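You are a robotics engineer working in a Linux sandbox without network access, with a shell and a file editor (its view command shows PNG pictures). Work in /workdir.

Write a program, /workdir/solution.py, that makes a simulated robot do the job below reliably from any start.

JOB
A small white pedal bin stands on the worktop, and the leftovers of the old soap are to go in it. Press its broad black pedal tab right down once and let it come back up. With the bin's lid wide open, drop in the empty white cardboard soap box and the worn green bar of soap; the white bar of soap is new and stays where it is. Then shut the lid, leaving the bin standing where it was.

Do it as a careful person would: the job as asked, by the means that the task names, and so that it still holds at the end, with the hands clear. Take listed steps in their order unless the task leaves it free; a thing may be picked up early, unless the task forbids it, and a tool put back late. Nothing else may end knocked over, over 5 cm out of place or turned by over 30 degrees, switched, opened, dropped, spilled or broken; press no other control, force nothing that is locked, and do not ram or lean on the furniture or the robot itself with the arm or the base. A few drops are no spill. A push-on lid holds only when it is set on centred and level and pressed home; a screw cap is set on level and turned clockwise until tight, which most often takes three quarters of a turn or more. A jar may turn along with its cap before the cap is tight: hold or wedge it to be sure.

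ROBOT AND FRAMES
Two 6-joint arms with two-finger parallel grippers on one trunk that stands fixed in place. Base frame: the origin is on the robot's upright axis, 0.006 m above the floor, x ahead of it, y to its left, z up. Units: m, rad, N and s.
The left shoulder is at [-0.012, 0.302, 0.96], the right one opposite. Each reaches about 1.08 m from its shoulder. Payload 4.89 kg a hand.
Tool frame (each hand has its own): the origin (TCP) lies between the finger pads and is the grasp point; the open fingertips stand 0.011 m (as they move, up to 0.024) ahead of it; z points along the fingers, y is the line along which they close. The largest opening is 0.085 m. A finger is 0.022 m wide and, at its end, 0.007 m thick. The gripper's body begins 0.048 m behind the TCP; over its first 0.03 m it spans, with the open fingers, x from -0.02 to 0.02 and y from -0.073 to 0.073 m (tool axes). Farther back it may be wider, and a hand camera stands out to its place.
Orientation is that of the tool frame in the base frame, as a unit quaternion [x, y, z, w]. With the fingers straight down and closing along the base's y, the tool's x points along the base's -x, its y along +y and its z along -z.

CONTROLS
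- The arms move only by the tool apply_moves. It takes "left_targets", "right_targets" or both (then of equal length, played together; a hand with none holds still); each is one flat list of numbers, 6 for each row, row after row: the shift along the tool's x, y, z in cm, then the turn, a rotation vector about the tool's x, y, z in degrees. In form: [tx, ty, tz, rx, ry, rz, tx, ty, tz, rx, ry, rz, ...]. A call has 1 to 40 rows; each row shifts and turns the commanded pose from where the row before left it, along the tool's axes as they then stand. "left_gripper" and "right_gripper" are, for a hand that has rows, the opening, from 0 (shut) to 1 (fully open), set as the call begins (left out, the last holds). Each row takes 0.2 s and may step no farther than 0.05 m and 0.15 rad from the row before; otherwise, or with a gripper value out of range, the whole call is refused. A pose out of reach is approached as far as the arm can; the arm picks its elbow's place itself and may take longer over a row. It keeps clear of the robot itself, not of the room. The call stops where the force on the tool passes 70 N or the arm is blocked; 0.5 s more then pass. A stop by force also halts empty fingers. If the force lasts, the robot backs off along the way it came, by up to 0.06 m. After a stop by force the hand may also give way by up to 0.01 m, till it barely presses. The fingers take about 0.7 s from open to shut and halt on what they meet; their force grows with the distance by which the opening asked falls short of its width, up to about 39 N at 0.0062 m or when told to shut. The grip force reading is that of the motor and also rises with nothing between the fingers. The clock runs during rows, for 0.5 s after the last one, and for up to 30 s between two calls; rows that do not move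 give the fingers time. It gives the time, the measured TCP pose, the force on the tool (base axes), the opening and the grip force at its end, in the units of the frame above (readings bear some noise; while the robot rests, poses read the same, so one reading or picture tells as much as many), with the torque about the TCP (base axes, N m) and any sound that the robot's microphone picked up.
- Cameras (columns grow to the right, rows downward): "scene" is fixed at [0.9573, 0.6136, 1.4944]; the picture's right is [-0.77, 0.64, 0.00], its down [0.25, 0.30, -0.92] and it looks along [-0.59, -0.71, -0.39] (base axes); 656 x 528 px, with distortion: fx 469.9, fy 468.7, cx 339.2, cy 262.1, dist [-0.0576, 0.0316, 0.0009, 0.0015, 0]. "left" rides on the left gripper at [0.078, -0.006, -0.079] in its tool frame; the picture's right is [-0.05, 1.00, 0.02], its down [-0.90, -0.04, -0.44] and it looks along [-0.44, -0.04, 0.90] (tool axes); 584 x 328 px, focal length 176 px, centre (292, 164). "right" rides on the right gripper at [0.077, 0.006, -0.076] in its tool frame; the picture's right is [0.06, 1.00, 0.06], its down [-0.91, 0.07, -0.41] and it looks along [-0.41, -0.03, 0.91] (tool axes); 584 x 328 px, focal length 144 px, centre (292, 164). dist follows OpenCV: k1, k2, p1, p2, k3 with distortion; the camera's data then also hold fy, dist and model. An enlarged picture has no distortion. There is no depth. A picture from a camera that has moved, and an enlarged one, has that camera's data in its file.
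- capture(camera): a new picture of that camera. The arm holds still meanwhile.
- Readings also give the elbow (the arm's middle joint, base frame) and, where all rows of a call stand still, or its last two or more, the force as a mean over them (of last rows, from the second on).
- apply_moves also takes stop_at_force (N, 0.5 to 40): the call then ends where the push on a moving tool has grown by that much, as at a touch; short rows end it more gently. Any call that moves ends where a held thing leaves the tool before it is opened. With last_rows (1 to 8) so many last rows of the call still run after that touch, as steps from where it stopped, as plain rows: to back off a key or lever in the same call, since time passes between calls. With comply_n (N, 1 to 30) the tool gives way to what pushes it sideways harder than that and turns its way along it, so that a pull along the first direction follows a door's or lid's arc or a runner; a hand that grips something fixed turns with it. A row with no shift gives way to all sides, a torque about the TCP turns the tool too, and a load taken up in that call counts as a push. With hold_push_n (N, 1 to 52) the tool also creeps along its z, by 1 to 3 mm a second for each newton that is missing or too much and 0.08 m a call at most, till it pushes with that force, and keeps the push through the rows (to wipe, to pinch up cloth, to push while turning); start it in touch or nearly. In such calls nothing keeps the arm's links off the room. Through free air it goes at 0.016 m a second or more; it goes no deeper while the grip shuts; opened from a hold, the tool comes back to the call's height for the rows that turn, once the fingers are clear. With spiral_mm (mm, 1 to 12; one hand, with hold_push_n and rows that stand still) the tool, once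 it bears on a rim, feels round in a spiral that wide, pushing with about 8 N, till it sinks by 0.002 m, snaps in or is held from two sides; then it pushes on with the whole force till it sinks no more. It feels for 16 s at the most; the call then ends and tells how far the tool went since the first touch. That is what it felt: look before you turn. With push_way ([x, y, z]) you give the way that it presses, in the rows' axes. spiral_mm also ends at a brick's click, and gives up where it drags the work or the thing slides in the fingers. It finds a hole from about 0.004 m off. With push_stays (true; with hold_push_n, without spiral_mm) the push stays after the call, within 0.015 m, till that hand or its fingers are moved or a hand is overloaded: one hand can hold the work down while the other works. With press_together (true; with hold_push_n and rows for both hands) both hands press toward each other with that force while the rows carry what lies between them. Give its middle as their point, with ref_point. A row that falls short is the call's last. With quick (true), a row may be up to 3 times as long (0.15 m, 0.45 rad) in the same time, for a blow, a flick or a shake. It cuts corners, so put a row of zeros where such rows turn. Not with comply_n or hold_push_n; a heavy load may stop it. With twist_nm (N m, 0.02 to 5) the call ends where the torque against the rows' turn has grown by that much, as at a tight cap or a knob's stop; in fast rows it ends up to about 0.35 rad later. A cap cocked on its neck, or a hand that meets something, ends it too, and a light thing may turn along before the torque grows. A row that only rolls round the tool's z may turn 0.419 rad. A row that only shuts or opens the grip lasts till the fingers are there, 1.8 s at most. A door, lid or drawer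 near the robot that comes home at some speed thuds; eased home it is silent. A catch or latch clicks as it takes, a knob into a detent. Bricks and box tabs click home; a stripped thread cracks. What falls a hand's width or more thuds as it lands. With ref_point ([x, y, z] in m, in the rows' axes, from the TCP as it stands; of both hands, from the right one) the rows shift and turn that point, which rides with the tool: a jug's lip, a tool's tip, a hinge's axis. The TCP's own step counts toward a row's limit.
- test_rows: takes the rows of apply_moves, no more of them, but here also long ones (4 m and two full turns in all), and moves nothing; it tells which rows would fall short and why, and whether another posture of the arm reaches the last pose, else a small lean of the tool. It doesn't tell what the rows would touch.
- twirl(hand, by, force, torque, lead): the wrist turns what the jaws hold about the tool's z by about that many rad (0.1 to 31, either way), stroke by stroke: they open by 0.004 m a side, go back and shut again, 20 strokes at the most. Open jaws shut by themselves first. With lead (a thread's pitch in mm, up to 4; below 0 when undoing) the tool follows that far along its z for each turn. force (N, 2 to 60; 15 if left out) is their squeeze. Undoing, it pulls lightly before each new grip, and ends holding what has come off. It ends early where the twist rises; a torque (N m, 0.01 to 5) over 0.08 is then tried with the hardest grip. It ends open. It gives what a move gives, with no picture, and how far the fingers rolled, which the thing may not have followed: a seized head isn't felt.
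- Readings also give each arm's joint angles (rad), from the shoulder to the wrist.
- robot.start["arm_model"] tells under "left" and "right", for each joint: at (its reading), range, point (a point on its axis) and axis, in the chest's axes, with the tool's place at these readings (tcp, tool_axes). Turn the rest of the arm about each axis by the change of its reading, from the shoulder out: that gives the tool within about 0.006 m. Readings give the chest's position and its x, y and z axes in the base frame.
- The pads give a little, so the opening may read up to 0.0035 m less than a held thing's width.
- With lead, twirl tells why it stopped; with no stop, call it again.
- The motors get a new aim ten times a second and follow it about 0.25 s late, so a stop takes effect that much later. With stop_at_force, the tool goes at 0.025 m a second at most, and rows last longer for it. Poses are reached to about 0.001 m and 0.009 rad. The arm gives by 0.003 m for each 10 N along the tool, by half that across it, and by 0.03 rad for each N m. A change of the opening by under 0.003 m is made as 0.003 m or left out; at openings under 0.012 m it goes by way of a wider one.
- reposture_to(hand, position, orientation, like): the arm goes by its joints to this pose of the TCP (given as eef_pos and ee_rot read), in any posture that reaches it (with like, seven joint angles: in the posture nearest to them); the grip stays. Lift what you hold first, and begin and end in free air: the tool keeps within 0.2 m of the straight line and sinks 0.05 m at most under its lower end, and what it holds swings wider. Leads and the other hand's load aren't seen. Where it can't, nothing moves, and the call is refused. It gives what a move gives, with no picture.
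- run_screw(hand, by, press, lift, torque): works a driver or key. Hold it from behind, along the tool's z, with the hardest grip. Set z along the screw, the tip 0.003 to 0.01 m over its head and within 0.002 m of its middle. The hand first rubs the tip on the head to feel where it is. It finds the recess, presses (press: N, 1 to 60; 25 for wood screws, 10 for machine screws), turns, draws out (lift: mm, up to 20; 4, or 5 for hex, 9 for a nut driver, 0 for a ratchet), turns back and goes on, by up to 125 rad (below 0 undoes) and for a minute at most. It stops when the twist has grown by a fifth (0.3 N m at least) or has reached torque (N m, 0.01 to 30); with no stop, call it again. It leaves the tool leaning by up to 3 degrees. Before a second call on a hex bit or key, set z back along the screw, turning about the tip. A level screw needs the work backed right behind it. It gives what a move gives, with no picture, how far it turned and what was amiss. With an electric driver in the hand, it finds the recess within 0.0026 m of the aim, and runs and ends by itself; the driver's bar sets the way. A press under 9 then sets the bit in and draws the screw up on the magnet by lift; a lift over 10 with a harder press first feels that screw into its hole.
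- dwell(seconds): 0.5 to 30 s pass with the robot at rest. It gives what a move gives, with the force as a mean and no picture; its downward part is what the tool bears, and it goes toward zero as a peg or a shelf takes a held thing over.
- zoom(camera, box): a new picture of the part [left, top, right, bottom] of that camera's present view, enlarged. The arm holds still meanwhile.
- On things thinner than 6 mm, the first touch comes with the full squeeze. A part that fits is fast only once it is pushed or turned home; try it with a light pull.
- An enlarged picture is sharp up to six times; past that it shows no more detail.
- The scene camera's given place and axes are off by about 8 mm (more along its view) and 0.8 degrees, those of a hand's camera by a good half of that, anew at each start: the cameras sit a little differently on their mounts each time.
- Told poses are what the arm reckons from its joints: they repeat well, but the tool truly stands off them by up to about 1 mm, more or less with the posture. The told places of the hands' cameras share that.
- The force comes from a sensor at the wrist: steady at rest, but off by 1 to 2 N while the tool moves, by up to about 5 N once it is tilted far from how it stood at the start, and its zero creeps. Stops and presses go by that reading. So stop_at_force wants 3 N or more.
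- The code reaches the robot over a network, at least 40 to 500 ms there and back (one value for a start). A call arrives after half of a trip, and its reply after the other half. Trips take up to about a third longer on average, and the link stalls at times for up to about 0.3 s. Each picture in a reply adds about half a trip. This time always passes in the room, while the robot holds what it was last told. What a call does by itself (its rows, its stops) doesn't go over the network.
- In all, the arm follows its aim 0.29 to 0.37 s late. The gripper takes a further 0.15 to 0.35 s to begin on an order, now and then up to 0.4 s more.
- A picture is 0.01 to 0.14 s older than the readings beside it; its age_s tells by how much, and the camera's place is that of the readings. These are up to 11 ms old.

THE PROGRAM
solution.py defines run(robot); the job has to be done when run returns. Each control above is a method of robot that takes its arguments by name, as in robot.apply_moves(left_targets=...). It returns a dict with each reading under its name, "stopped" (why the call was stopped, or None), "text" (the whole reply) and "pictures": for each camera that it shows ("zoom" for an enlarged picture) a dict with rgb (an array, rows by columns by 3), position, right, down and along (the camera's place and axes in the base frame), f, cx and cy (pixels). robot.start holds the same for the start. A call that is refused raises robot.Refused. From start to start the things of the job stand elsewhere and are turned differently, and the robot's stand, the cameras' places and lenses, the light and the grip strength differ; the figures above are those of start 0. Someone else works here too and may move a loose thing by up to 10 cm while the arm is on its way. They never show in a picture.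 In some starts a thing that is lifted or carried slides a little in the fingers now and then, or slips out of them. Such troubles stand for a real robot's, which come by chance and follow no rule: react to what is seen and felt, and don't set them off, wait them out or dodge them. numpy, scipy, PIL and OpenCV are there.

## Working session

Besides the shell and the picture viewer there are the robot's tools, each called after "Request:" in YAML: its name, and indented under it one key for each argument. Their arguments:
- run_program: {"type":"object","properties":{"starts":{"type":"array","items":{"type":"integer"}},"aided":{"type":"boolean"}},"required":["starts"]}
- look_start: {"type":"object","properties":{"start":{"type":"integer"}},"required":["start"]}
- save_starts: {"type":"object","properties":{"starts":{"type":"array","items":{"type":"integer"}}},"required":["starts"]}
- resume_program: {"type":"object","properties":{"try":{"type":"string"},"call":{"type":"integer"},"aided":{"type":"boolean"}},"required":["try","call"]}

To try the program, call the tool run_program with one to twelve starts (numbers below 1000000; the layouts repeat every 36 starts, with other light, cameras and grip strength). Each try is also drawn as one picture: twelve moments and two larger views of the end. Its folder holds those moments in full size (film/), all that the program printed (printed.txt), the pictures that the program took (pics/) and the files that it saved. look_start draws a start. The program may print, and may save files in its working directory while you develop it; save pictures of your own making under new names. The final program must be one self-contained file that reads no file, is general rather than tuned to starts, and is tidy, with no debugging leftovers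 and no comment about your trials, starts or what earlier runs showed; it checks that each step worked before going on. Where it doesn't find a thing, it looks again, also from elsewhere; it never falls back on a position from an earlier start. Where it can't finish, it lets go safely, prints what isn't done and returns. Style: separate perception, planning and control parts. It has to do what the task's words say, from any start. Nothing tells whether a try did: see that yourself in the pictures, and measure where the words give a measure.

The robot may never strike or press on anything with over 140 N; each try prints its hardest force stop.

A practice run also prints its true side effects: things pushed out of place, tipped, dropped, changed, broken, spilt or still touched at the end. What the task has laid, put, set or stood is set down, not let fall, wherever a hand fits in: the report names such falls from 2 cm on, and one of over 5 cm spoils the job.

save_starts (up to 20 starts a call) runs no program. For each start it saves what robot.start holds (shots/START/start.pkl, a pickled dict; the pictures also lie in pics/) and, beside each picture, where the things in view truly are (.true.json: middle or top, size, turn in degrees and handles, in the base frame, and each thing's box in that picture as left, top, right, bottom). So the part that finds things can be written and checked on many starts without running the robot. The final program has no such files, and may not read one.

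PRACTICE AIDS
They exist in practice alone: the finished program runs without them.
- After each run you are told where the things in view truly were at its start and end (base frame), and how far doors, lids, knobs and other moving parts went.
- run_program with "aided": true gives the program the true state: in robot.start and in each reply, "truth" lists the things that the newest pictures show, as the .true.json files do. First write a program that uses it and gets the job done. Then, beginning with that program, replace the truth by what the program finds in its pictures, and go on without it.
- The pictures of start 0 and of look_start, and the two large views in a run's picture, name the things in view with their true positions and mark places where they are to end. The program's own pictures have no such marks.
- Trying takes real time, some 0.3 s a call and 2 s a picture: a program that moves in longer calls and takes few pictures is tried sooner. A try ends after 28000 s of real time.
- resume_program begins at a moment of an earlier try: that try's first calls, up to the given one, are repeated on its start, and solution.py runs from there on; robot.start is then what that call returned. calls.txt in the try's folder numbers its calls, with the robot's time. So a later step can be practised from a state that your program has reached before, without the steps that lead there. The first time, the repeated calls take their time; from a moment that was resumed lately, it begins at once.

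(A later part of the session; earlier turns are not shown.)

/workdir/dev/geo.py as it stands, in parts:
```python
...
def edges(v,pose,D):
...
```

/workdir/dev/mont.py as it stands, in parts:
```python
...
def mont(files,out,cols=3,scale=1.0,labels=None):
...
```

View /workdir/dev/m1.png

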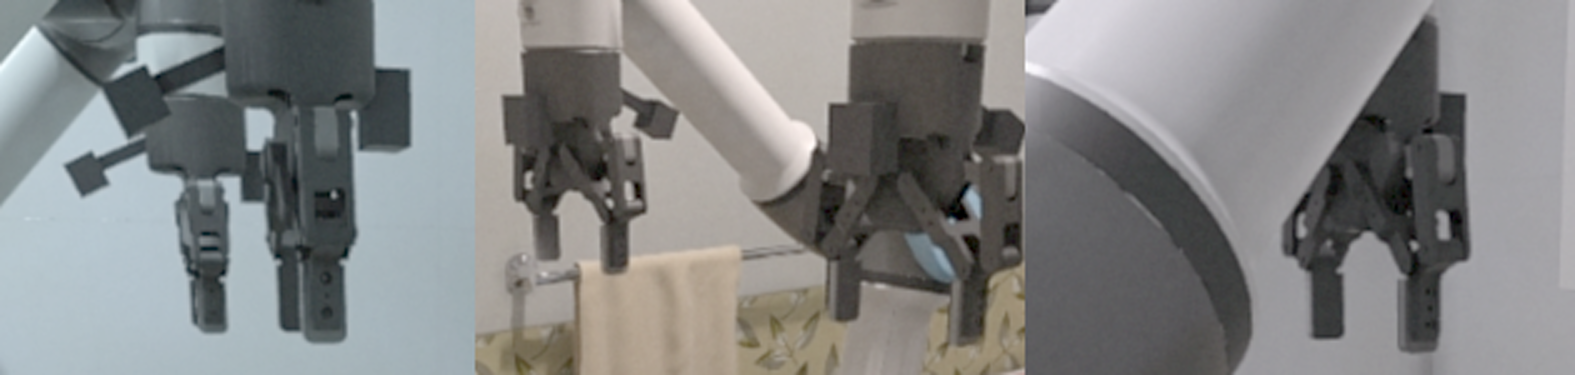

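```bash
cd /workdir; cat > src/a_head.py <<'E'
"""Put the empty soap box and the worn green soap into the pedal bin.

One hand presses the pedal while the other waits to take over the raised lid,
which would sink shut again, and swings it back until it stays open.  The two
leftovers are dropped in and the lid is tipped shut onto its damper.

Parts: geometry, shapes, perception, planning, control, the job.
"""
import itertools
from dataclasses import dataclass, field, replace

import cv2
import numpy as np
from scipy import ndimage
from scipy.sparse.csgraph import dijkstra
from scipy.spatial.distance import cdist
from scipy.spatial.transform import Rotation

# =============================================================================
# Geometry
# =============================================================================

AHEAD, LEFTWARD, UP = np.eye(3)
HANDS = ("left", "right")
SIDE = {"left": 1.0, "right": -1.0}
OTHER = {"left": "right", "right": "left"}
DEGREE = np.pi / 180


def unit(vector):
    return vector / np.linalg.norm(vector, axis=-1, keepdims=True)


def turn(axis, angle):
    return Rotation.from_rotvec(np.asarray(axis) * angle).as_matrix()


def heading(yaw):
    return np.stack([np.cos(yaw), np.sin(yaw), np.zeros_like(yaw)], axis=-1)


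def grid(*axes):
    """All combinations of the given coordinates, one point to a row."""
    return np.stack(np.meshgrid(*axes, indexing="ij"), axis=-1).reshape(-1, len(axes)).astype(float)


@dataclass(frozen=True)
class Frame:
    """A place and three axes (the columns), both given in the base frame."""

    origin: np.ndarray
    axes: np.ndarray

    @classmethod
    def level(cls, origin, yaw):
        return cls(np.array(origin, float), turn(UP, yaw))

    def world(self, points):
        return self.origin + np.asarray(points) @ self.axes.T

    def local(self, points):
        return (np.asarray(points) - self.origin) @ self.axes

    def shifted(self, shift):
        return Frame(self.origin + shift, self.axes)

    def carrying(self, inner):
        """The frame that is `inner` as seen from this one."""
        return Frame(self.world(inner.origin), self.axes @ inner.axes)

    def relative(self, outer):
        """The frame `outer` as seen from this one."""
        return Frame(self.local(outer.origin), self.axes.T @ outer.axes)

    def distance(self, other):
        return float(np.linalg.norm(other.origin - self.origin))

    def angle(self, other):
        return float(Rotation.from_matrix(self.axes.T @ other.axes).magnitude())


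def circle(radius, height, count=36):
    return radius * heading(np.arange(count) * 2 * np.pi / count) + height * UP


def corners(block):
    return grid(*np.transpose(block))


def rounded(block, radius):
    """Points round a block whose four upright edges are rounded off."""
    core = corners(block + np.array([[radius, radius, 0], [-radius, -radius, 0]]))
    return (core[:, None] + circle(radius, 0, 12)).reshape(-1, 3)


def outside_by(*excesses):
    """Signed distance to a solid from the amounts by which its extents are exceeded."""
    excess = np.stack(np.broadcast_arrays(*excesses))
    return np.sqrt((np.maximum(excess, 0) ** 2).sum(axis=0)) + np.minimum(excess.max(axis=0), 0)


def block_distance(points, block):
    excess = np.abs(points - block.mean(axis=0)) - (block[1] - block[0]) / 2
    return outside_by(*np.moveaxis(excess, -1, 0))


def tube_distance(points, radius, bottom, top, bore=-np.inf):
    spread, height = np.hypot(points[..., 0], points[..., 1]), points[..., 2]
    return outside_by(np.maximum(spread - radius, bore - spread), np.maximum(height - top, bottom - height))


def behind_block(points, eye, block):
    """Whether a block, taken a little smaller, hides the points from the eye."""
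    crossings = ((block + [[0.0004], [-0.0004]])[:, None] - points) / (eye - points + 1e-9)
    return np.maximum(crossings.min(axis=0).max(axis=1), 0) < crossings.max(axis=0).min(axis=1)


def behind_cylinder(points, eye, radius, bottom, top):
    """Whether an upright cylinder about the origin hides the points from the eye."""
    ray = eye - points + 1e-9
    square = (ray[:, :2] ** 2).sum(axis=1)
    middle = -(points[:, :2] * ray[:, :2]).sum(axis=1) / square
    half = np.sqrt(np.maximum(middle ** 2 - ((points[:, :2] ** 2).sum(axis=1) - radius ** 2) / square, 0))
    ends = (np.array([[bottom], [top]]) - points[:, 2]) / ray[:, 2]
    return np.maximum(np.maximum(middle - half, ends.min(axis=0)), 0) < np.minimum(middle + half, ends.max(axis=0))


# =============================================================================
# Shapes (m).  A block is its lowest and its highest corner.
# =============================================================================

# The bin, from the middle of its foot, with x toward the pedal.
BIN_RADIUS = 0.095
WALL_RADIUS = 0.093
MOUTH_RADIUS = 0.085
FOOT_HEIGHT = 0.025
BAND_HEIGHT = 0.216
RIM_HEIGHT = 0.225
PEDAL = np.array([[0.0955, -0.046, 0.0345], [0.145, 0.046, 0.044]])
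PEDAL_STROKE = 0.0225
HINGE_BLOCK = np.array([[-0.098, -0.035, 0.193], [-0.088, 0.035, 0.235]])
HINGE = np.array([-0.0955, 0.0, 0.229])

# Its lid, in the same coordinates while it is shut.
LID_BOTTOM, LID_SHOULDER, LID_TOP = 0.228, 0.237, 0.261
LID_TAB = np.array([[0.085, -0.036, 0.229], [0.115, 0.036, 0.235]])
LID_ON_PEDAL = 68 * DEGREE
LID_WIDE_OPEN = 94 * DEGREE

# The soap box, from the middle of its body, with x toward the open flap.
BOX_HALF = np.array([0.0445, 0.031, 0.0165])
BOX_BODY = np.array([-BOX_HALF, BOX_HALF])
FLAP = np.array([[0.0, -0.030, -0.0005], [0.035, 0.030, 0.0005]])
FLAP_FOLD = Frame(BOX_HALF * [1, 0, 1], turn(LEFTWARD, -23 * DEGREE))

SOAP_HALF = np.array([0.0395, 0.0255, 0.011])

# The water jug, which may stand close to the soap.
JUG_FOOT_RADIUS, JUG_RADIUS, JUG_HEIGHT, JUG_HANDLE_REACH = 0.042, 0.052, 0.125, 0.092

# A finger pad; shut fingers reach farther ahead of the TCP than open ones.
PAD_HALF_WIDTH, PAD_THICKNESS, PAD_LENGTH = 0.011, 0.0075, 0.0375
FULL_OPENING = 0.085


def tip_reach(opening):
    """How far the fingertips stand ahead of the TCP at this opening."""
    return np.sqrt(0.0575 ** 2 - (opening / 2 - 0.0055) ** 2) - 0.033


def lid_frame(bin_frame, angle):
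    swing = turn(LEFTWARD, -angle)
    return bin_frame.carrying(Frame(HINGE - swing @ HINGE, swing))


E
cat > src/b_perception.py <<'E'
# =============================================================================
# Perception
# =============================================================================

STRONG_EDGE, FAINT_EDGE = 0.6, 0.05  # steps in log brightness: black on white, white on white


@dataclass(frozen=True)
class Outline:
    """Short straight pieces of a thing's edges.

    A piece that is `signed` runs clockwise round something dark in the picture;
    of the others it isn't known which side is the brighter.
    """

    ends: np.ndarray
    signed: np.ndarray

    @classmethod
    def along(cls, polyline, spacing, signed):
        run = np.r_[0, np.cumsum(np.linalg.norm(np.diff(polyline, axis=0), axis=1))]
        stations = np.linspace(0, run[-1], max(1, round(run[-1] / spacing)) + 1)
        points = np.column_stack([np.interp(stations, run, column) for column in np.transpose(polyline)])
        return cls(np.stack([points[:-1], points[1:]], axis=1), np.full(len(points) - 1, signed))

    @classmethod
    def joined(cls, outlines):
        return cls(np.concatenate([o.ends for o in outlines]), np.concatenate([o.signed for o in outlines]))

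    @property
    def middles(self):
        return self.ends.mean(axis=1)

    def without(self, hidden):
        return Outline(self.ends[~hidden], self.signed[~hidden])


@dataclass(frozen=True)
class Sighting:
    """Where a thing was seen, and how well (0 to 1) it matched."""

    frame: Frame
    score: float


def best_of(sightings, least=-np.inf):
    return max((s for s in sightings if s and s.score >= least), key=lambda s: s.score, default=None)


class View:
    """A picture without distortion, and the camera that took it."""

    def __init__(self, picture, shift=0.0, blockers=()):
        self.rgb = picture["rgb"]
        self.size = np.array(self.rgb.shape[1::-1])
        self.eye = np.asarray(picture["position"], float) + shift
        self.axes = np.column_stack([picture["right"], picture["down"], picture["along"]])
        self.focal = picture["f"]
        self.centre = np.array([picture["cx"], picture["cy"]]) - 0.5
        self.brightness = np.log(self.rgb.mean(axis=2, dtype=np.float32) + 8)
        self.usable = self._unblocked(blockers)
        self._slopes = {}

    def _unblocked(self, spheres):
        mask = np.zeros(self.rgb.shape[:2], np.float32)
        mask[2:-2, 2:-2] = 1
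        for *centre, radius in spheres:
            ring = centre + circle(radius, 0, 12) @ Rotation.align_vectors(centre - self.eye, UP)[0].as_matrix().T
            if self.depth(ring).min() > 0.01:
                cv2.fillConvexPoly(mask, np.round(self.project(ring)).astype(np.int32), 0)
        return mask

    def depth(self, points):
        return (points - self.eye) @ self.axes[:, 2]

    def project(self, points):
        seen = (points - self.eye) @ self.axes
        return self.centre + self.focal * seen[..., :2] / np.maximum(seen[..., 2:], 1e-3)

    def on_level(self, pixels, height):
        """Where the rays through these pixels meet the level plane at this height."""
        rays = (pixels - self.centre) / self.focal @ self.axes[:, :2].T + self.axes[:, 2]
        return self.eye + rays * (height - self.eye[2]) / np.minimum(rays[..., 2:], -1e-3)

    @staticmethod
    def sample(image, pixels):
        return ndimage.map_coordinates(image, [pixels[..., 1], pixels[..., 0]], order=1)

    def shows(self, points):
        return self.sample(self.usable, self.project(np.atleast_2d(points))) > 0.5

    def slopes(self, blur):
        """The brightness gradient, scaled to read the height of a sharp step."""
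        if blur not in self._slopes:
            smooth = cv2.GaussianBlur(self.brightness, (0, 0), blur)
            self._slopes[blur] = [cv2.Sobel(smooth, -1, dx, 1 - dx) * (0.31 * blur) * self.usable for dx in (1, 0)]
        return self._slopes[blur]

    def support(self, ends, signed, blur, step):
        """How well (-1 to 1) the picture shows an edge along each piece."""
        pixels = self.project(ends)
        start, run = pixels[..., :1, :], pixels[..., 1:, :] - pixels[..., :1, :]
        stations = start + run * np.linspace(0.08, 0.92, 6)[:, None]
        dx, dy = (self.sample(slope, stations) for slope in self.slopes(blur))
        along = unit(run + 1e-9)
        across = ((dx * along[..., 1] - dy * along[..., 0]) / np.sqrt(step ** 2 + dx ** 2 + dy ** 2)).mean(axis=-1)
        return np.where(signed, across, np.abs(across))

    def weights(self, outline):
        """Each piece's share of the outline's length in the picture, counting only what is in view."""
        lengths = np.linalg.norm(np.diff(self.project(outline.ends), axis=1)[:, 0], axis=1)
        lengths = np.where(self.shows(outline.middles), lengths, 0)
        return lengths / max(lengths.sum(), 60.0)

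    def match(self, outline, blur, step):
        return float(self.support(outline.ends, outline.signed, blur, step) @ self.weights(outline))

    def silhouette(self, points):
        """The closed line round a convex part, clockwise in the picture."""
        order = cv2.convexHull(self.project(points).astype(np.float32), returnPoints=False)[:, 0]
        return points[np.r_[order, order[0]]]

    def balanced(self):
        """The colours as fractions of the picture's white, which the worktop or the bin supplies."""
        colours = cv2.GaussianBlur(self.rgb.astype(np.float32), (0, 0), 1.2)
        low, high = np.percentile(self.brightness, [70, 97])
        return colours / np.median(colours[(self.brightness >= low) & (self.brightness <= high)], axis=0)


def climb(score, steps, halvings=3):
    """The offset from zero at which `score`, which takes many offsets at once, peaks."""
    moves = np.unique(grid(*[(0, -step, step) for step in steps]), axis=0)
    moves = moves[np.argsort(np.count_nonzero(moves, axis=1), kind="stable")]
    offset = np.zeros(len(steps))
    for _ in range(halvings):
        for _ in range(8):
            best = int(np.argmax(score(offset + moves)))
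            offset = offset + moves[best]
            if best == 0:
                break
        moves = moves / 2
    return offset


def align(view, outline_of, frame, step, slack, free_height=False):
    """Slide and turn a thing, known to about `slack`, until its outline lies on the picture's edges."""
    for blur in (8.0, 4.0, 2.2, 1.3):
        outline = outline_of(view, frame)
        weights = view.weights(outline)
        if not weights.any():
            return Sighting(frame, 0.0)
        middle = np.average(outline.middles, axis=0, weights=weights)
        stride = blur * view.depth(middle) / view.focal
        if stride > slack and blur > 2.2:
            continue
        slides = np.array([AHEAD, LEFTWARD, unit(middle - view.eye)])

        def score(offsets):
            spins = Rotation.from_rotvec(offsets[:, 3:] * UP).as_matrix()
            ends = np.einsum("nij,pej->npei", spins, outline.ends - frame.origin)
            ends += (frame.origin + offsets[:, :3] @ slides)[:, None, None]
            return view.support(ends, outline.signed, blur, step) @ weights

        offset = climb(score, stride * np.array([0.7, 0.7, 2.0 * free_height, 10.0]))
        frame = Frame(frame.origin + offset[:3] @ slides, turn(UP, offset[3]) @ frame.axes)
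    return Sighting(frame, view.match(outline_of(view, frame), 1.3, step))


def peaks(scores, spread, count):
    """Flat indices of the highest local maxima."""
    tops = np.flatnonzero(scores == ndimage.maximum_filter(scores, spread))
    return tops[np.argsort(-scores.ravel()[tops])[:count]]


# ---- The hand's camera ----

def measure_camera_shift(view, tool, opening):
    """How far the camera truly sits from its told place (tool axes), from how it sees the open fingers."""
    tip = tip_reach(opening)
    root = tip - PAD_LENGTH
    lines = []
    for side in (1, -1):
        near, inner, outer = PAD_HALF_WIDTH, side * opening / 2, side * (opening / 2 + PAD_THICKNESS)
        contour = [(-near, inner, root + 0.004), (-near, inner, tip), (near, inner, tip),
                   (near, outer, tip), (near, outer, tip - 0.008)]
        lines += [pair[::side] for pair in itertools.pairwise(contour)]
        lines.append(((near, inner, root), (near, inner, tip))[::side])
        lines.append(((near, outer, root), (near, inner, root))[::side])
    outline = Outline.joined([Outline.along(tool.world(line), 0.008, True) for line in lines])
    weights = view.weights(outline)

    def score(shifts, blur):
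        return view.support(outline.ends - (shifts @ view.axes.T)[:, None, None], True, blur, STRONG_EDGE) @ weights

    across = np.arange(-0.016, 0.0161, 0.002)
    trials = grid(across, across, np.arange(-0.030, 0.0301, 0.003))
    shift = trials[np.argmax(score(trials, 4.0))]
    for blur in (2.2, 1.3):
        shift = shift + climb(lambda offsets: score(shift + offsets, blur), [0.0008] * 3)
    return Sighting(Frame(tool.axes.T @ view.axes @ shift, np.eye(3)), float(score(shift[None], 1.3)[0]))


# ---- The worktop ----

def find_worktop(views, height):
    """The middle of the worktop's front edge, with x toward the wall, and the worktop's depth."""
    yaws, distances = np.arange(-25, 25.1, 0.5) * DEGREE, np.arange(0.2, 1.35, 0.004)
    line = grid(distances, np.linspace(-0.55, 0.55, 45), [height]).reshape(len(distances), -1, 3)
    rises = np.zeros((len(yaws), len(distances)))
    for view, (row, yaw) in itertools.product(views, enumerate(yaws)):
        pixels = view.project(line @ turn(UP, yaw).T)
        slope = ndimage.gaussian_filter1d(view.sample(view.brightness, pixels), 1.5, axis=0, order=1)
        clear = ndimage.minimum_filter1d(view.sample(view.usable, pixels), 9, axis=0)
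        rises[row] += (np.tanh(8 * slope) * clear).mean(axis=1)
    row, front = np.unravel_index(np.argmax(np.where(distances < 0.65, rises, 0)), rises.shape)
    back = np.argmin(np.where(distances > distances[front] + 0.6, rises[row], 0))
    edge = Frame.level(distances[front] * heading(yaws[row]) + height * UP, yaws[row])
    return edge, distances[back] - distances[front]


# ---- The bin ----

LID_SURFACE = np.vstack([circle(BIN_RADIUS, LID_BOTTOM)] + [
    circle(BIN_RADIUS * np.cos(rise), LID_SHOULDER + (LID_TOP - LID_SHOULDER) * np.sin(rise))
    for rise in np.arange(0, 1.5, 0.2)])


def behind_bin(points, eye, frame, lid_angle):
    lid = lid_frame(frame, lid_angle)
    return (behind_cylinder(frame.local(points), frame.local(eye), WALL_RADIUS - 0.0012, 0, RIM_HEIGHT)
            | behind_block(frame.local(points), frame.local(eye), PEDAL + [[0.003, 0.003, 0], [-0.003, -0.003, 0]])
            | behind_cylinder(lid.local(points), lid.local(eye), BIN_RADIUS - 0.001, LID_BOTTOM, LID_SHOULDER)
            | behind_block(lid.local(points), lid.local(eye), LID_TAB + [[0.002, 0.002, 0], [-0.002, -0.002, 0]]))


def body_outline(view, frame, lid_angle):
    """The visible edges of the bin's black parts that don't move with the lid."""
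    band = np.vstack([circle(BIN_RADIUS, BAND_HEIGHT), circle(BIN_RADIUS, RIM_HEIGHT)])
    foot = np.vstack([circle(BIN_RADIUS, 0), circle(BIN_RADIUS, FOOT_HEIGHT)])
    lines = [view.silhouette(frame.world(part)) for part in (band, foot, rounded(PEDAL, 0.01), corners(HINGE_BLOCK))]
    lines.append(view.silhouette(frame.world(circle(WALL_RADIUS, FOOT_HEIGHT)))[::-1])
    outline = Outline.joined([Outline.along(line, 0.012, True) for line in lines])
    lid = lid_frame(frame, lid_angle)
    behind_dome = behind_cylinder(lid.local(outline.middles), lid.local(view.eye), 0.088, LID_SHOULDER, 0.246)
    return outline.without(behind_dome | behind_bin(outline.middles, view.eye, frame, lid_angle))


def lid_outline(view, frame, lid_angle):
    lid = lid_frame(frame, lid_angle)
    outline = Outline.joined([Outline.along(view.silhouette(lid.world(rounded(LID_TAB, 0.005))), 0.010, True),
                              Outline.along(view.silhouette(lid.world(LID_SURFACE)), 0.018, False)])
    return outline.without(behind_bin(outline.middles, view.eye, frame, lid_angle))


def bin_outline(view, frame, lid_angle):
    return Outline.joined([body_outline(view, frame, lid_angle), lid_outline(view, frame, lid_angle)])


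def refine_bin(view, frame, lid_angle, slack=0.012, free_height=False):
    return align(view, lambda v, f: bin_outline(v, f, lid_angle), frame, STRONG_EDGE, slack, free_height)


def propose_bins(views, height, count=3):
    """Places where a white drum seems to stand between two black rings."""
    xs, ys = np.arange(0.3, 0.95, 0.005), np.arange(-0.55, 0.55, 0.005)
    places = grid(xs, ys, [height])
    scores = np.zeros(len(places))
    for view in views:
        lines = cv2.morphologyEx(view.brightness, cv2.MORPH_BLACKHAT, np.ones((9, 9), np.uint8))
        lines = cv2.GaussianBlur(np.minimum(lines, 0.7), (0, 0), 1.5) * view.usable
        dark = np.clip(np.percentile(view.brightness, 90) - 0.5 - view.brightness, 0, 0.7) * view.usable
        bearing = np.arctan2(*(view.eye - places)[:, 1::-1].T)
        facing = places[:, None] + BIN_RADIUS * heading(bearing[:, None] + np.linspace(-1.0, 1.0, 11))

        def mean_at(image, level):
            return view.sample(image, view.project(facing + level * UP)).mean(axis=1)

        scores += mean_at(lines, FOOT_HEIGHT / 2) + mean_at(lines, (BAND_HEIGHT + RIM_HEIGHT) / 2)
        scores -= np.mean([mean_at(2 * lines + dark, level) for level in (0.09, 0.13, 0.17)], axis=0)
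    return places[peaks(scores.reshape(len(xs), len(ys)), 9, count)]


def orient_bin(views, place, lid_angle):
    """The bin at about this place, turned so that pedal, tab and hinge lie on what is black."""
    frames = [Frame.level(place, yaw) for yaw in np.arange(0, 360, 5) * DEGREE]
    scores = np.zeros(len(frames))
    for view in views:
        blur = 4.0 if view.focal / view.depth(place + 0.1 * UP) > 500 else 2.2
        scores += [view.match(bin_outline(view, frame, lid_angle), blur, STRONG_EDGE) for frame in frames]
    return [frames[index] for index in peaks(scores, 7, 3)]


def fit_bin(views, frame, lid_angle, free_height):
    """The mean of what the views that show the bin well make of it."""
    fits = [refine_bin(view, frame, lid_angle, 0.02, free_height) for view in views]
    best = best_of(fits)
    agreeing = [f.frame for f in fits if f.score >= 0.7 * best.score and f.frame.distance(best.frame) < 0.025
                and f.frame.angle(best.frame) < 0.15] or [best.frame]
    mean = Frame(np.mean([f.origin for f in agreeing], axis=0),
                 Rotation.from_matrix([f.axes for f in agreeing]).mean().as_matrix())
    return Sighting(mean, float(np.mean([f.score for f in fits])))


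def find_bin(views, height, lid_angle, free_height):
    return best_of(fit_bin(views, frame, lid_angle, free_height)
                   for place in propose_bins(views, height) for frame in orient_bin(views, place, lid_angle))


def measure_lid(view, frame):
    """The lid's angle, and how well the picture bears it out."""
    angles = np.arange(0, 98, 1.0) * DEGREE
    scores = [view.match(lid_outline(view, frame, angle), 4.0, STRONG_EDGE / 2) for angle in angles]
    return angles[np.argmax(scores)], max(scores)


# ---- The soap box ----

BOX_EDGES = [(a, b) for a, b in itertools.combinations(corners(BOX_BODY), 2) if np.count_nonzero(a != b) == 1]
BOX_EDGES += itertools.pairwise(FLAP_FOLD.world(corners(FLAP)[[0, 4, 6, 2]] * [1, 1, 0]))
BOX_PIECES = Outline.joined([Outline.along(np.array(edge), 0.016, False) for edge in BOX_EDGES])
BOX_LYING = (np.eye(3),)
BOX_TUMBLED = (turn(AHEAD, np.pi / 2), turn(AHEAD, -np.pi / 2), turn(LEFTWARD, -np.pi / 2),
               turn(LEFTWARD, -6.5 * DEGREE) @ turn(AHEAD, np.pi))


def box_outline(view, frame):
    outline = Outline(frame.world(BOX_PIECES.ends), BOX_PIECES.signed)
    flap = frame.carrying(FLAP_FOLD)
    return outline.without(behind_block(frame.local(outline.middles), frame.local(view.eye), BOX_BODY)
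                           | behind_block(flap.local(outline.middles), flap.local(view.eye), FLAP))


def level_patch(view, region, height, cell):
    """A region (x and y ranges) of a level plane as a picture: its points and their pixels in the view."""
    xs, ys = (np.arange(low, high, cell) for low, high in region)
    points = grid(xs, ys, [height]).reshape(len(xs), len(ys), 3)
    return points, view.project(points)


def propose_rectangles(view, region, height, half, count, cell=0.002):
    """Frames at which a level rectangle with these half sides has an edge along each of its sides."""
    points, pixels = level_patch(view, region, height, cell)
    blur = max(0.7, 0.5 * cell * view.focal / (view.eye[2] - height))
    patch = view.sample(cv2.GaussianBlur(view.brightness, (0, 0), blur), pixels)
    slopes = np.stack([ndimage.gaussian_filter(patch, 1.0, order=order) for order in ((1, 0), (0, 1))], axis=-1)
    slopes /= np.sqrt((slopes ** 2).sum(axis=-1, keepdims=True) + (FAINT_EDGE / 3) ** 2)
    slopes *= ndimage.minimum_filter(view.sample(view.usable, pixels), 7)[..., None]
    yaws = np.arange(0, 180, 4) * DEGREE
    scores = np.zeros((len(yaws),) + patch.shape, np.float32)
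    for (layer, yaw), axis in itertools.product(enumerate(yaws), (0, 1)):
        across, along = turn(UP, yaw)[:2, axis], turn(UP, yaw)[:2, 1 - axis]
        reach = int(half[1 - axis] / cell)
        stroke = np.zeros((2 * reach + 1,) * 2, np.float32)
        np.add.at(stroke, tuple(np.round(reach + np.outer(along, np.arange(-reach, reach + 1))).astype(int)), 1)
        edge = np.sqrt(np.abs(cv2.filter2D(slopes @ across.astype(np.float32), -1, stroke / stroke.sum())))
        for sign in (1, -1):
            rows, columns = sign * across * half[axis] / cell
            scores[layer] += cv2.warpAffine(edge, np.array([[1, 0, columns], [0, 1, rows]]), patch.shape[::-1])
    best_yaw = yaws[scores.argmax(axis=0)].ravel()
    return [Frame.level(points.reshape(-1, 3)[i], best_yaw[i]) for i in peaks(scores.max(axis=0), 9, count)]


def find_box(view, region, height, attitudes=BOX_LYING):
    """The best match for the box in a region of the worktop, resting in one of the given attitudes."""
    guesses = []
    for attitude in attitudes:
        half = np.abs(np.round(attitude)) @ BOX_HALF
        middle = -(BOX_PIECES.ends @ attitude.T)[..., 2].min()
        for top in propose_rectangles(view, region, height + middle + half[2], half, 8):
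            guesses += [Frame(top.origin - half[2] * UP, top.axes @ turn(UP, flip) @ attitude) for flip in (0, np.pi)]
    guesses = [frame for frame in guesses if view.shows(frame.world(BOX_PIECES.middles)).mean() > 0.7]
    guesses.sort(key=lambda frame: -view.match(box_outline(view, frame), 2.2, FAINT_EDGE))
    return best_of(align(view, box_outline, frame, FAINT_EDGE, 0.003) for frame in guesses[:4 + 2 * len(attitudes)])


# ---- The green soap ----

def green_mask(view):
    red, green, blue = np.moveaxis(view.balanced(), -1, 0)
    mask = (green > 1.3 * red + 0.015) & (green > 1.15 * blue + 0.015) & (view.usable > 0)
    return cv2.morphologyEx(mask.astype(np.uint8), cv2.MORPH_OPEN, np.ones((3, 3), np.uint8))


def find_soap(view, region, height):
    """The green patch in a region of the worktop that best has the soap's size."""
    sightings = []
    for contour in cv2.findContours(green_mask(view), cv2.RETR_EXTERNAL, cv2.CHAIN_APPROX_SIMPLE)[0]:
        hull = cv2.convexHull(contour)
        if cv2.contourArea(contour) < max(40, 0.7 * cv2.contourArea(hull)):
            continue
        rim = view.on_level(hull[:, 0].astype(float), height + SOAP_HALF[2])
        moments = cv2.moments(rim[:, :2].astype(np.float32) * 1000)
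        middle = np.array([moments["m10"], moments["m01"]]) / max(moments["m00"], 1e-9) / 1000
        yaw = np.arctan2(2 * moments["mu11"], moments["mu20"] - moments["mu02"]) / 2
        frame = Frame.level([*middle, height + SOAP_HALF[2]], yaw)
        misfit = np.abs(np.ptp(frame.local(rim), axis=0)[:2] / (2 * SOAP_HALF[:2]) - 1).max()
        if all(low <= value <= high for value, (low, high) in zip(middle, region)):
            sightings.append(Sighting(frame, 1 - 2 * misfit))
    return best_of(sightings)


E
cat > dev/common.py <<'E'
import pickle,glob,sys,time,os
sys.path.insert(0,'/workdir/dev');from mont import mont
for _f in sorted(glob.glob('/workdir/src/[a-e]_*.py')):exec(compile(open(_f).read(),_f,'exec'))
def tool_of(p,h):
    S=p['state'];return Frame(np.array(S[h+'_eef_pos']),Rotation.from_quat(S[h+'_ee_rot']).as_matrix())
def true_bin(T):
    t=T['pedal bin'];return Frame.level([*t['centre'][:2],t['foot_top_z'][0]],(t['yaw']-90)*DEGREE)
def yaw(f):return np.degrees(np.arctan2(f.axes[1,0],f.axes[0,0]))
def err(f,t,m=360):return np.round(np.r_[(f.origin-t.origin)*1000,(yaw(f)-yaw(t)+m/2)%m-m/2],1).tolist()
def draw(v,*outs):
    im=(255*(v.rgb/255.)**0.7).astype('u1')
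    for o in outs:
        for a in v.project(o.ends):cv2.line(im,*[tuple(np.round(np.clip(x,-1e4,1e4)*16).astype(int).tolist()) for x in (a[0]*.7+a[1]*.3,a[0]*.3+a[1]*.7)],(255,0,0),1,cv2.LINE_AA,4)
    return im
E
cat > dev/t1.py <<'E'
from common import *
ims=[];REG=((0.28,0.9),(-0.75,0.75))
for f in sorted(glob.glob('runs/007_*/log.pkl'))+sorted(glob.glob('runs/005_*/log.pkl')):
    P={p['tag']:p for p in pickle.load(open(f,'rb'))};T=P['start']['truth'];tb=true_bin(T);sh={}
    print(f[5:-8],end=' ')
    for h in HANDS:
        sh[h]=0
        if 'fingers_'+h in P:
            p=P['fingers_'+h];tool=tool_of(p,h);s=measure_camera_shift(View(p),tool,p['state'][h+'_width']);sh[h]=tool.axes@s.frame.origin;print(np.round(sh[h]*1000,1),round(s.score,2),end=' ')
    W=[View(P['survey_'+h],sh[h]) for h in HANDS];t=time.time()
    b=find_bin(W,0.84,0,True);print('\n  bin',err(b.frame,tb),round(b.score,2),round(time.time()-t,1),end=' ')
    for h in HANDS:
        v=View(P['bin_'+h],sh[h]);s=refine_bin(v,b.frame,0,0.02,True);print(err(s.frame,tb),round(s.score,2),end=' ')
    z=tb.origin[2];e,d=find_worktop(W,z);print('top',e.origin[0].round(3),yaw(e).round(1),round(d,3))
    tx=Frame.level(T['empty soap box']['centre'],T['empty soap box']['yaw']*DEGREE);tx=tx.shifted(tx.axes@[-0.016,0,-0.007])
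    for tag in('survey_left','tile_left','box'):
        v=View(P[tag],sh['left']);t=time.time();s=find_box(v,REG,z);print('  box',err(s.frame,tx),round(s.score,2),round(time.time()-t,1),end=' ')
    ims.append(draw(v,box_outline(v,s.frame)))
    s=find_box(View(P['tile_right'],sh['right']),((0.28,0.9),(-0.75,0)),z);print('false',round(s.score,2),end=' ')
    ts=Frame.level(T['bar of soap']['centre'],T['bar of soap']['yaw']*DEGREE)
    s=find_soap(View(P['tile_right'],sh['right']),REG,z);print('soap',s and (err(s.frame,ts,180),round(float(s.score),2)))
mont(ims[:9],'dev/m1.png',3,1)
E
python3 dev/t1.py
```

```text
007_start14 [-27.   -1.3  13.1] 0.32 [-0.3  0.2  1.9] 0.3 
  bin [-10.5, 0.6, -4.7, -0.5] 0.52 4.1 [-21.2, 0.4, -3.4, -1.1] 0.52 [-0.3, 1.3, -4.7, 0.5] 0.5 top 0.351 5.0 0.752
  box [256.2, -202.2, 0.5, -10.4] 0.81 1.3   box [-23.8, 1.8, 0.5, 0.2] 0.73 1.2   box [-22.7, 0.4, 0.5, -0.2] 0.85 1.3 false 0.79 soap ([0.5, -3.5, 0.0, 0.1], 0.76)
007_start39 [-21.4   2.6   8. ] 0.3 [-4.   3.   4.7] 0.39 
  bin [-19.1, 1.4, 2.9, 27.1] 0.42 4.6 [-18.6, -0.5, 1.0, -0.4] 0.5 [-3.6, 1.7, -2.2, 0.3] 0.44 top 0.371 -3.5 0.752
  box [180.4, 293.3, -0.5, -88.7] 0.78 1.2   box [-20.8, -3.3, -0.5, 179.5] 0.77 1.3   box [-21.7, -0.7, -0.5, -0.7] 0.73 1.2 false 0.77 soap ([-19.3, -10.6, 0.0, 1.5], -0.61)
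007_start4 [ 3.1 -1.  17.6] 0.33 [-3.5 -1.6  7.5] 0.35 
  bin [1.7, 0.5, 2.9, -0.0] 0.43 4.4 [-1.8, -0.1, -3.4, -0.4] 0.45 [1.9, 1.3, 2.3, -0.4] 0.55 top 0.414 6.0 0.748
  box [-3.7, -523.7, 0.5, -140.1] 0.89 1.2   box [-0.5, -522.9, 0.5, -138.4] 0.83 1.2   box [-3.2, -1.3, 0.5, 0.2] 0.66 1.2 false 0.82 soap ([2.6, 1.1, 0.0, 10.9], 0.87)
007_start46 [-10.9   3.9  -8.1] 0.26 [-3.3 -4.7  7.4] 0.36 
  bin [-6.9, 5.5, -6.9, 137.1] 0.41 4.6 [-5.7, 4.8, -7.9, 135.9] 0.49 [1.9, 2.3, -1.1, 177.6] 0.4 top 0.398 -5.0 0.744
  box [-11.8, 8.7, -0.5, -0.3] 0.73 1.2   box [-10.8, 7.6, -0.5, -0.1] 0.81 1.2   box [-14.5, 3.9, -0.5, 0.3] 0.69 1.2 false 0.75 soap ([3.1, 1.9, 0.0, 9.7], 0.79)
007_start55 [-10.    5.9  11.8] 0.28 [ 17.9   7.  -23.9] 0.24 
  bin [-9.8, 3.5, 5.9, -1.7] 0.52 4.3 [-10.1, 5.0, 7.5, -1.9] 0.5 [17.4, 8.3, -16.0, -0.6] 0.48 top 0.382 6.0 0.748
  box [-9.0, 9.6, -0.5, 0.1] 0.79 1.2   box [-9.9, 8.8, -0.5, 0.7] 0.82 1.3   box [-7.2, 6.2, -0.5, -0.0] 0.62 1.2 false 0.75 soap None
007_start7 [  4.6   3.2 -12.6] 0.3 [-9.5 -8.2 11.3] 0.27 
  bin [-3.3, -2.8, -1.1, -1.0] 0.34 4.6 [-3.7, -1.3, 0.5, 0.0] 0.47 [-15.0, -8.3, 12.1, 0.8] 0.39 top 0.324 -3.0 0.76
  box [-2.5, -0.9, 0.5, -1.6] 0.86 1.2   box [-2.4, 0.8, 0.5, -0.6] 0.9 1.2   box [0.6, 1.0, 0.5, -0.5] 0.8 1.3 false 0.74 soap ([-11.1, -11.0, 0.0, 0.9], 0.9)
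005_start1 
  bin [7.5, -1.7, -8.5, 81.4] 0.34 4.6 [6.5, -2.3, -9.4, 81.9] 0.45 [-2.3, -4.8, 0.6, 87.2] 0.3 top 0.344 -2.5 0.752
  box [415.1, -140.1, 0.5, 37.4] 0.8 1.3   box [12.4, 35.5, 0.5, -179.3] 0.78 1.2   box [5.8, 3.2, 0.5, -0.4] 0.77 1.6 false 0.74 soap ([-2.4, -8.1, 0.0, 0.9], 0.9)
005_start13 
  bin [-2.8, -1.2, -3.8, -0.3] 0.45 4.3 [-5.5, -3.8, -1.6, 0.3] 0.46 [-0.1, 2.6, -6.4, 0.1] 0.5 top 0.352 0.5 0.748
  box [348.0, -34.2, -0.5, -128.9] 0.85 1.2   box [-6.4, -3.2, -0.5, 0.0] 0.82 1.1   box [-5.0, -1.8, -0.5, 0.5] 0.78 1.3 false 0.76 soap ([-8.4, 10.5, 0.0, 2.1], 0.08)
005_start14 
  bin [2.2, 1.3, -12.6, -0.3] 0.46 4.8 [5.5, 1.0, -18.9, -0.5] 0.48 [-0.4, 0.7, -7.4, 0.0] 0.5 top 0.367 4.5 0.736
  box [296.5, -222.6, 0.5, 162.7] 0.83 1.3   box [2.2, -0.9, 0.5, -0.5] 0.65 1.1   box [0.1, 2.6, 0.5, -0.5] 0.62 1.4 false 0.78 soap ([0.9, -2.3, 0.0, 8.0], 0.76)
005_start2 
  bin [-4.0, -1.0, -1.5, 0.3] 0.43 4.4 [-2.0, 1.8, 0.6, 0.1] 0.54 [-6.7, -4.2, -0.3, 0.6] 0.45 top 0.388 0.5 0.748
  box [-6.6, 1.4, -0.5, 1.0] 0.77 1.2   box [-5.9, 2.1, -0.5, 0.8] 0.8 1.2   box [-6.8, 0.5, -0.5, 0.7] 0.72 1.2 false 0.79 soap ([-2.3, -5.5, 0.0, 2.0], 0.76)
005_start4 
  bin [6.3, 4.5, -6.8, 0.2] 0.48 3.9 [-5.5, -0.3, -23.6, -0.4] 0.46 [5.6, 4.7, -6.8, -0.0] 0.6 top 0.418 6.0 0.716
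  box [-9.5, -514.4, 0.5, -145.4] 0.82 1.2   box [-9.4, -8.0, 0.5, 0.0] 0.79 1.2   box [-9.0, 1.9, 0.5, -0.5] 0.73 1.2 false 0.83 soap ([5.6, 1.6, 0.0, 9.8], 0.84)
005_start5 
  bin [0.2, 6.0, -1.9, 0.4] 0.53 3.9 [-1.6, -0.5, -7.8, 0.1] 0.5 [1.1, 9.2, 6.8, 0.1] 0.58 top 0.404 0.5 0.744
  box [129.9, -255.3, 0.5, -159.4] 0.85 1.2   box [-1.6, -0.7, 0.5, -0.3] 0.86 1.1   box [-3.5, 0.3, 0.5, 0.8] 0.79 1.0 false 0.76 soap ([-2.5, 12.7, 0.0, 0.0], 0.94)
005_start7 
  bin [-7.5, -3.9, 8.3, -0.3] 0.37 4.6 [-9.1, -3.0, 13.9, -0.4] 0.43 [-5.1, -0.5, -0.2, 0.9] 0.41 top 0.319 -4.5 0.768
  box [-43.9, -123.6, 0.5, -120.4] 0.83 1.3   box [-8.8, -6.6, 0.5, -0.4] 0.88 1.2   box [-10.3, 30.1, 0.5, 178.7] 0.8 1.2 false 0.75 soap ([-3.1, -2.8, 0.0, 0.8], 0.89)
005_start9 
  bin [3.4, 3.6, -3.1, -0.1] 0.43 3.8 [-4.0, -0.7, 2.7, -0.1] 0.44 [2.9, 2.6, -1.7, -0.2] 0.53 top 0.359 3.5 0.752
  box [-2.7, 1.9, 0.5, -0.1] 0.87 1.2   box [-2.1, 2.2, 0.5, -0.5] 0.91 1.2   box [-2.1, -0.1, 0.5, -0.5] 0.86 1.2 false 0.76 soap ([3.9, -2.4, 0.0, 1.0], 0.93)
```

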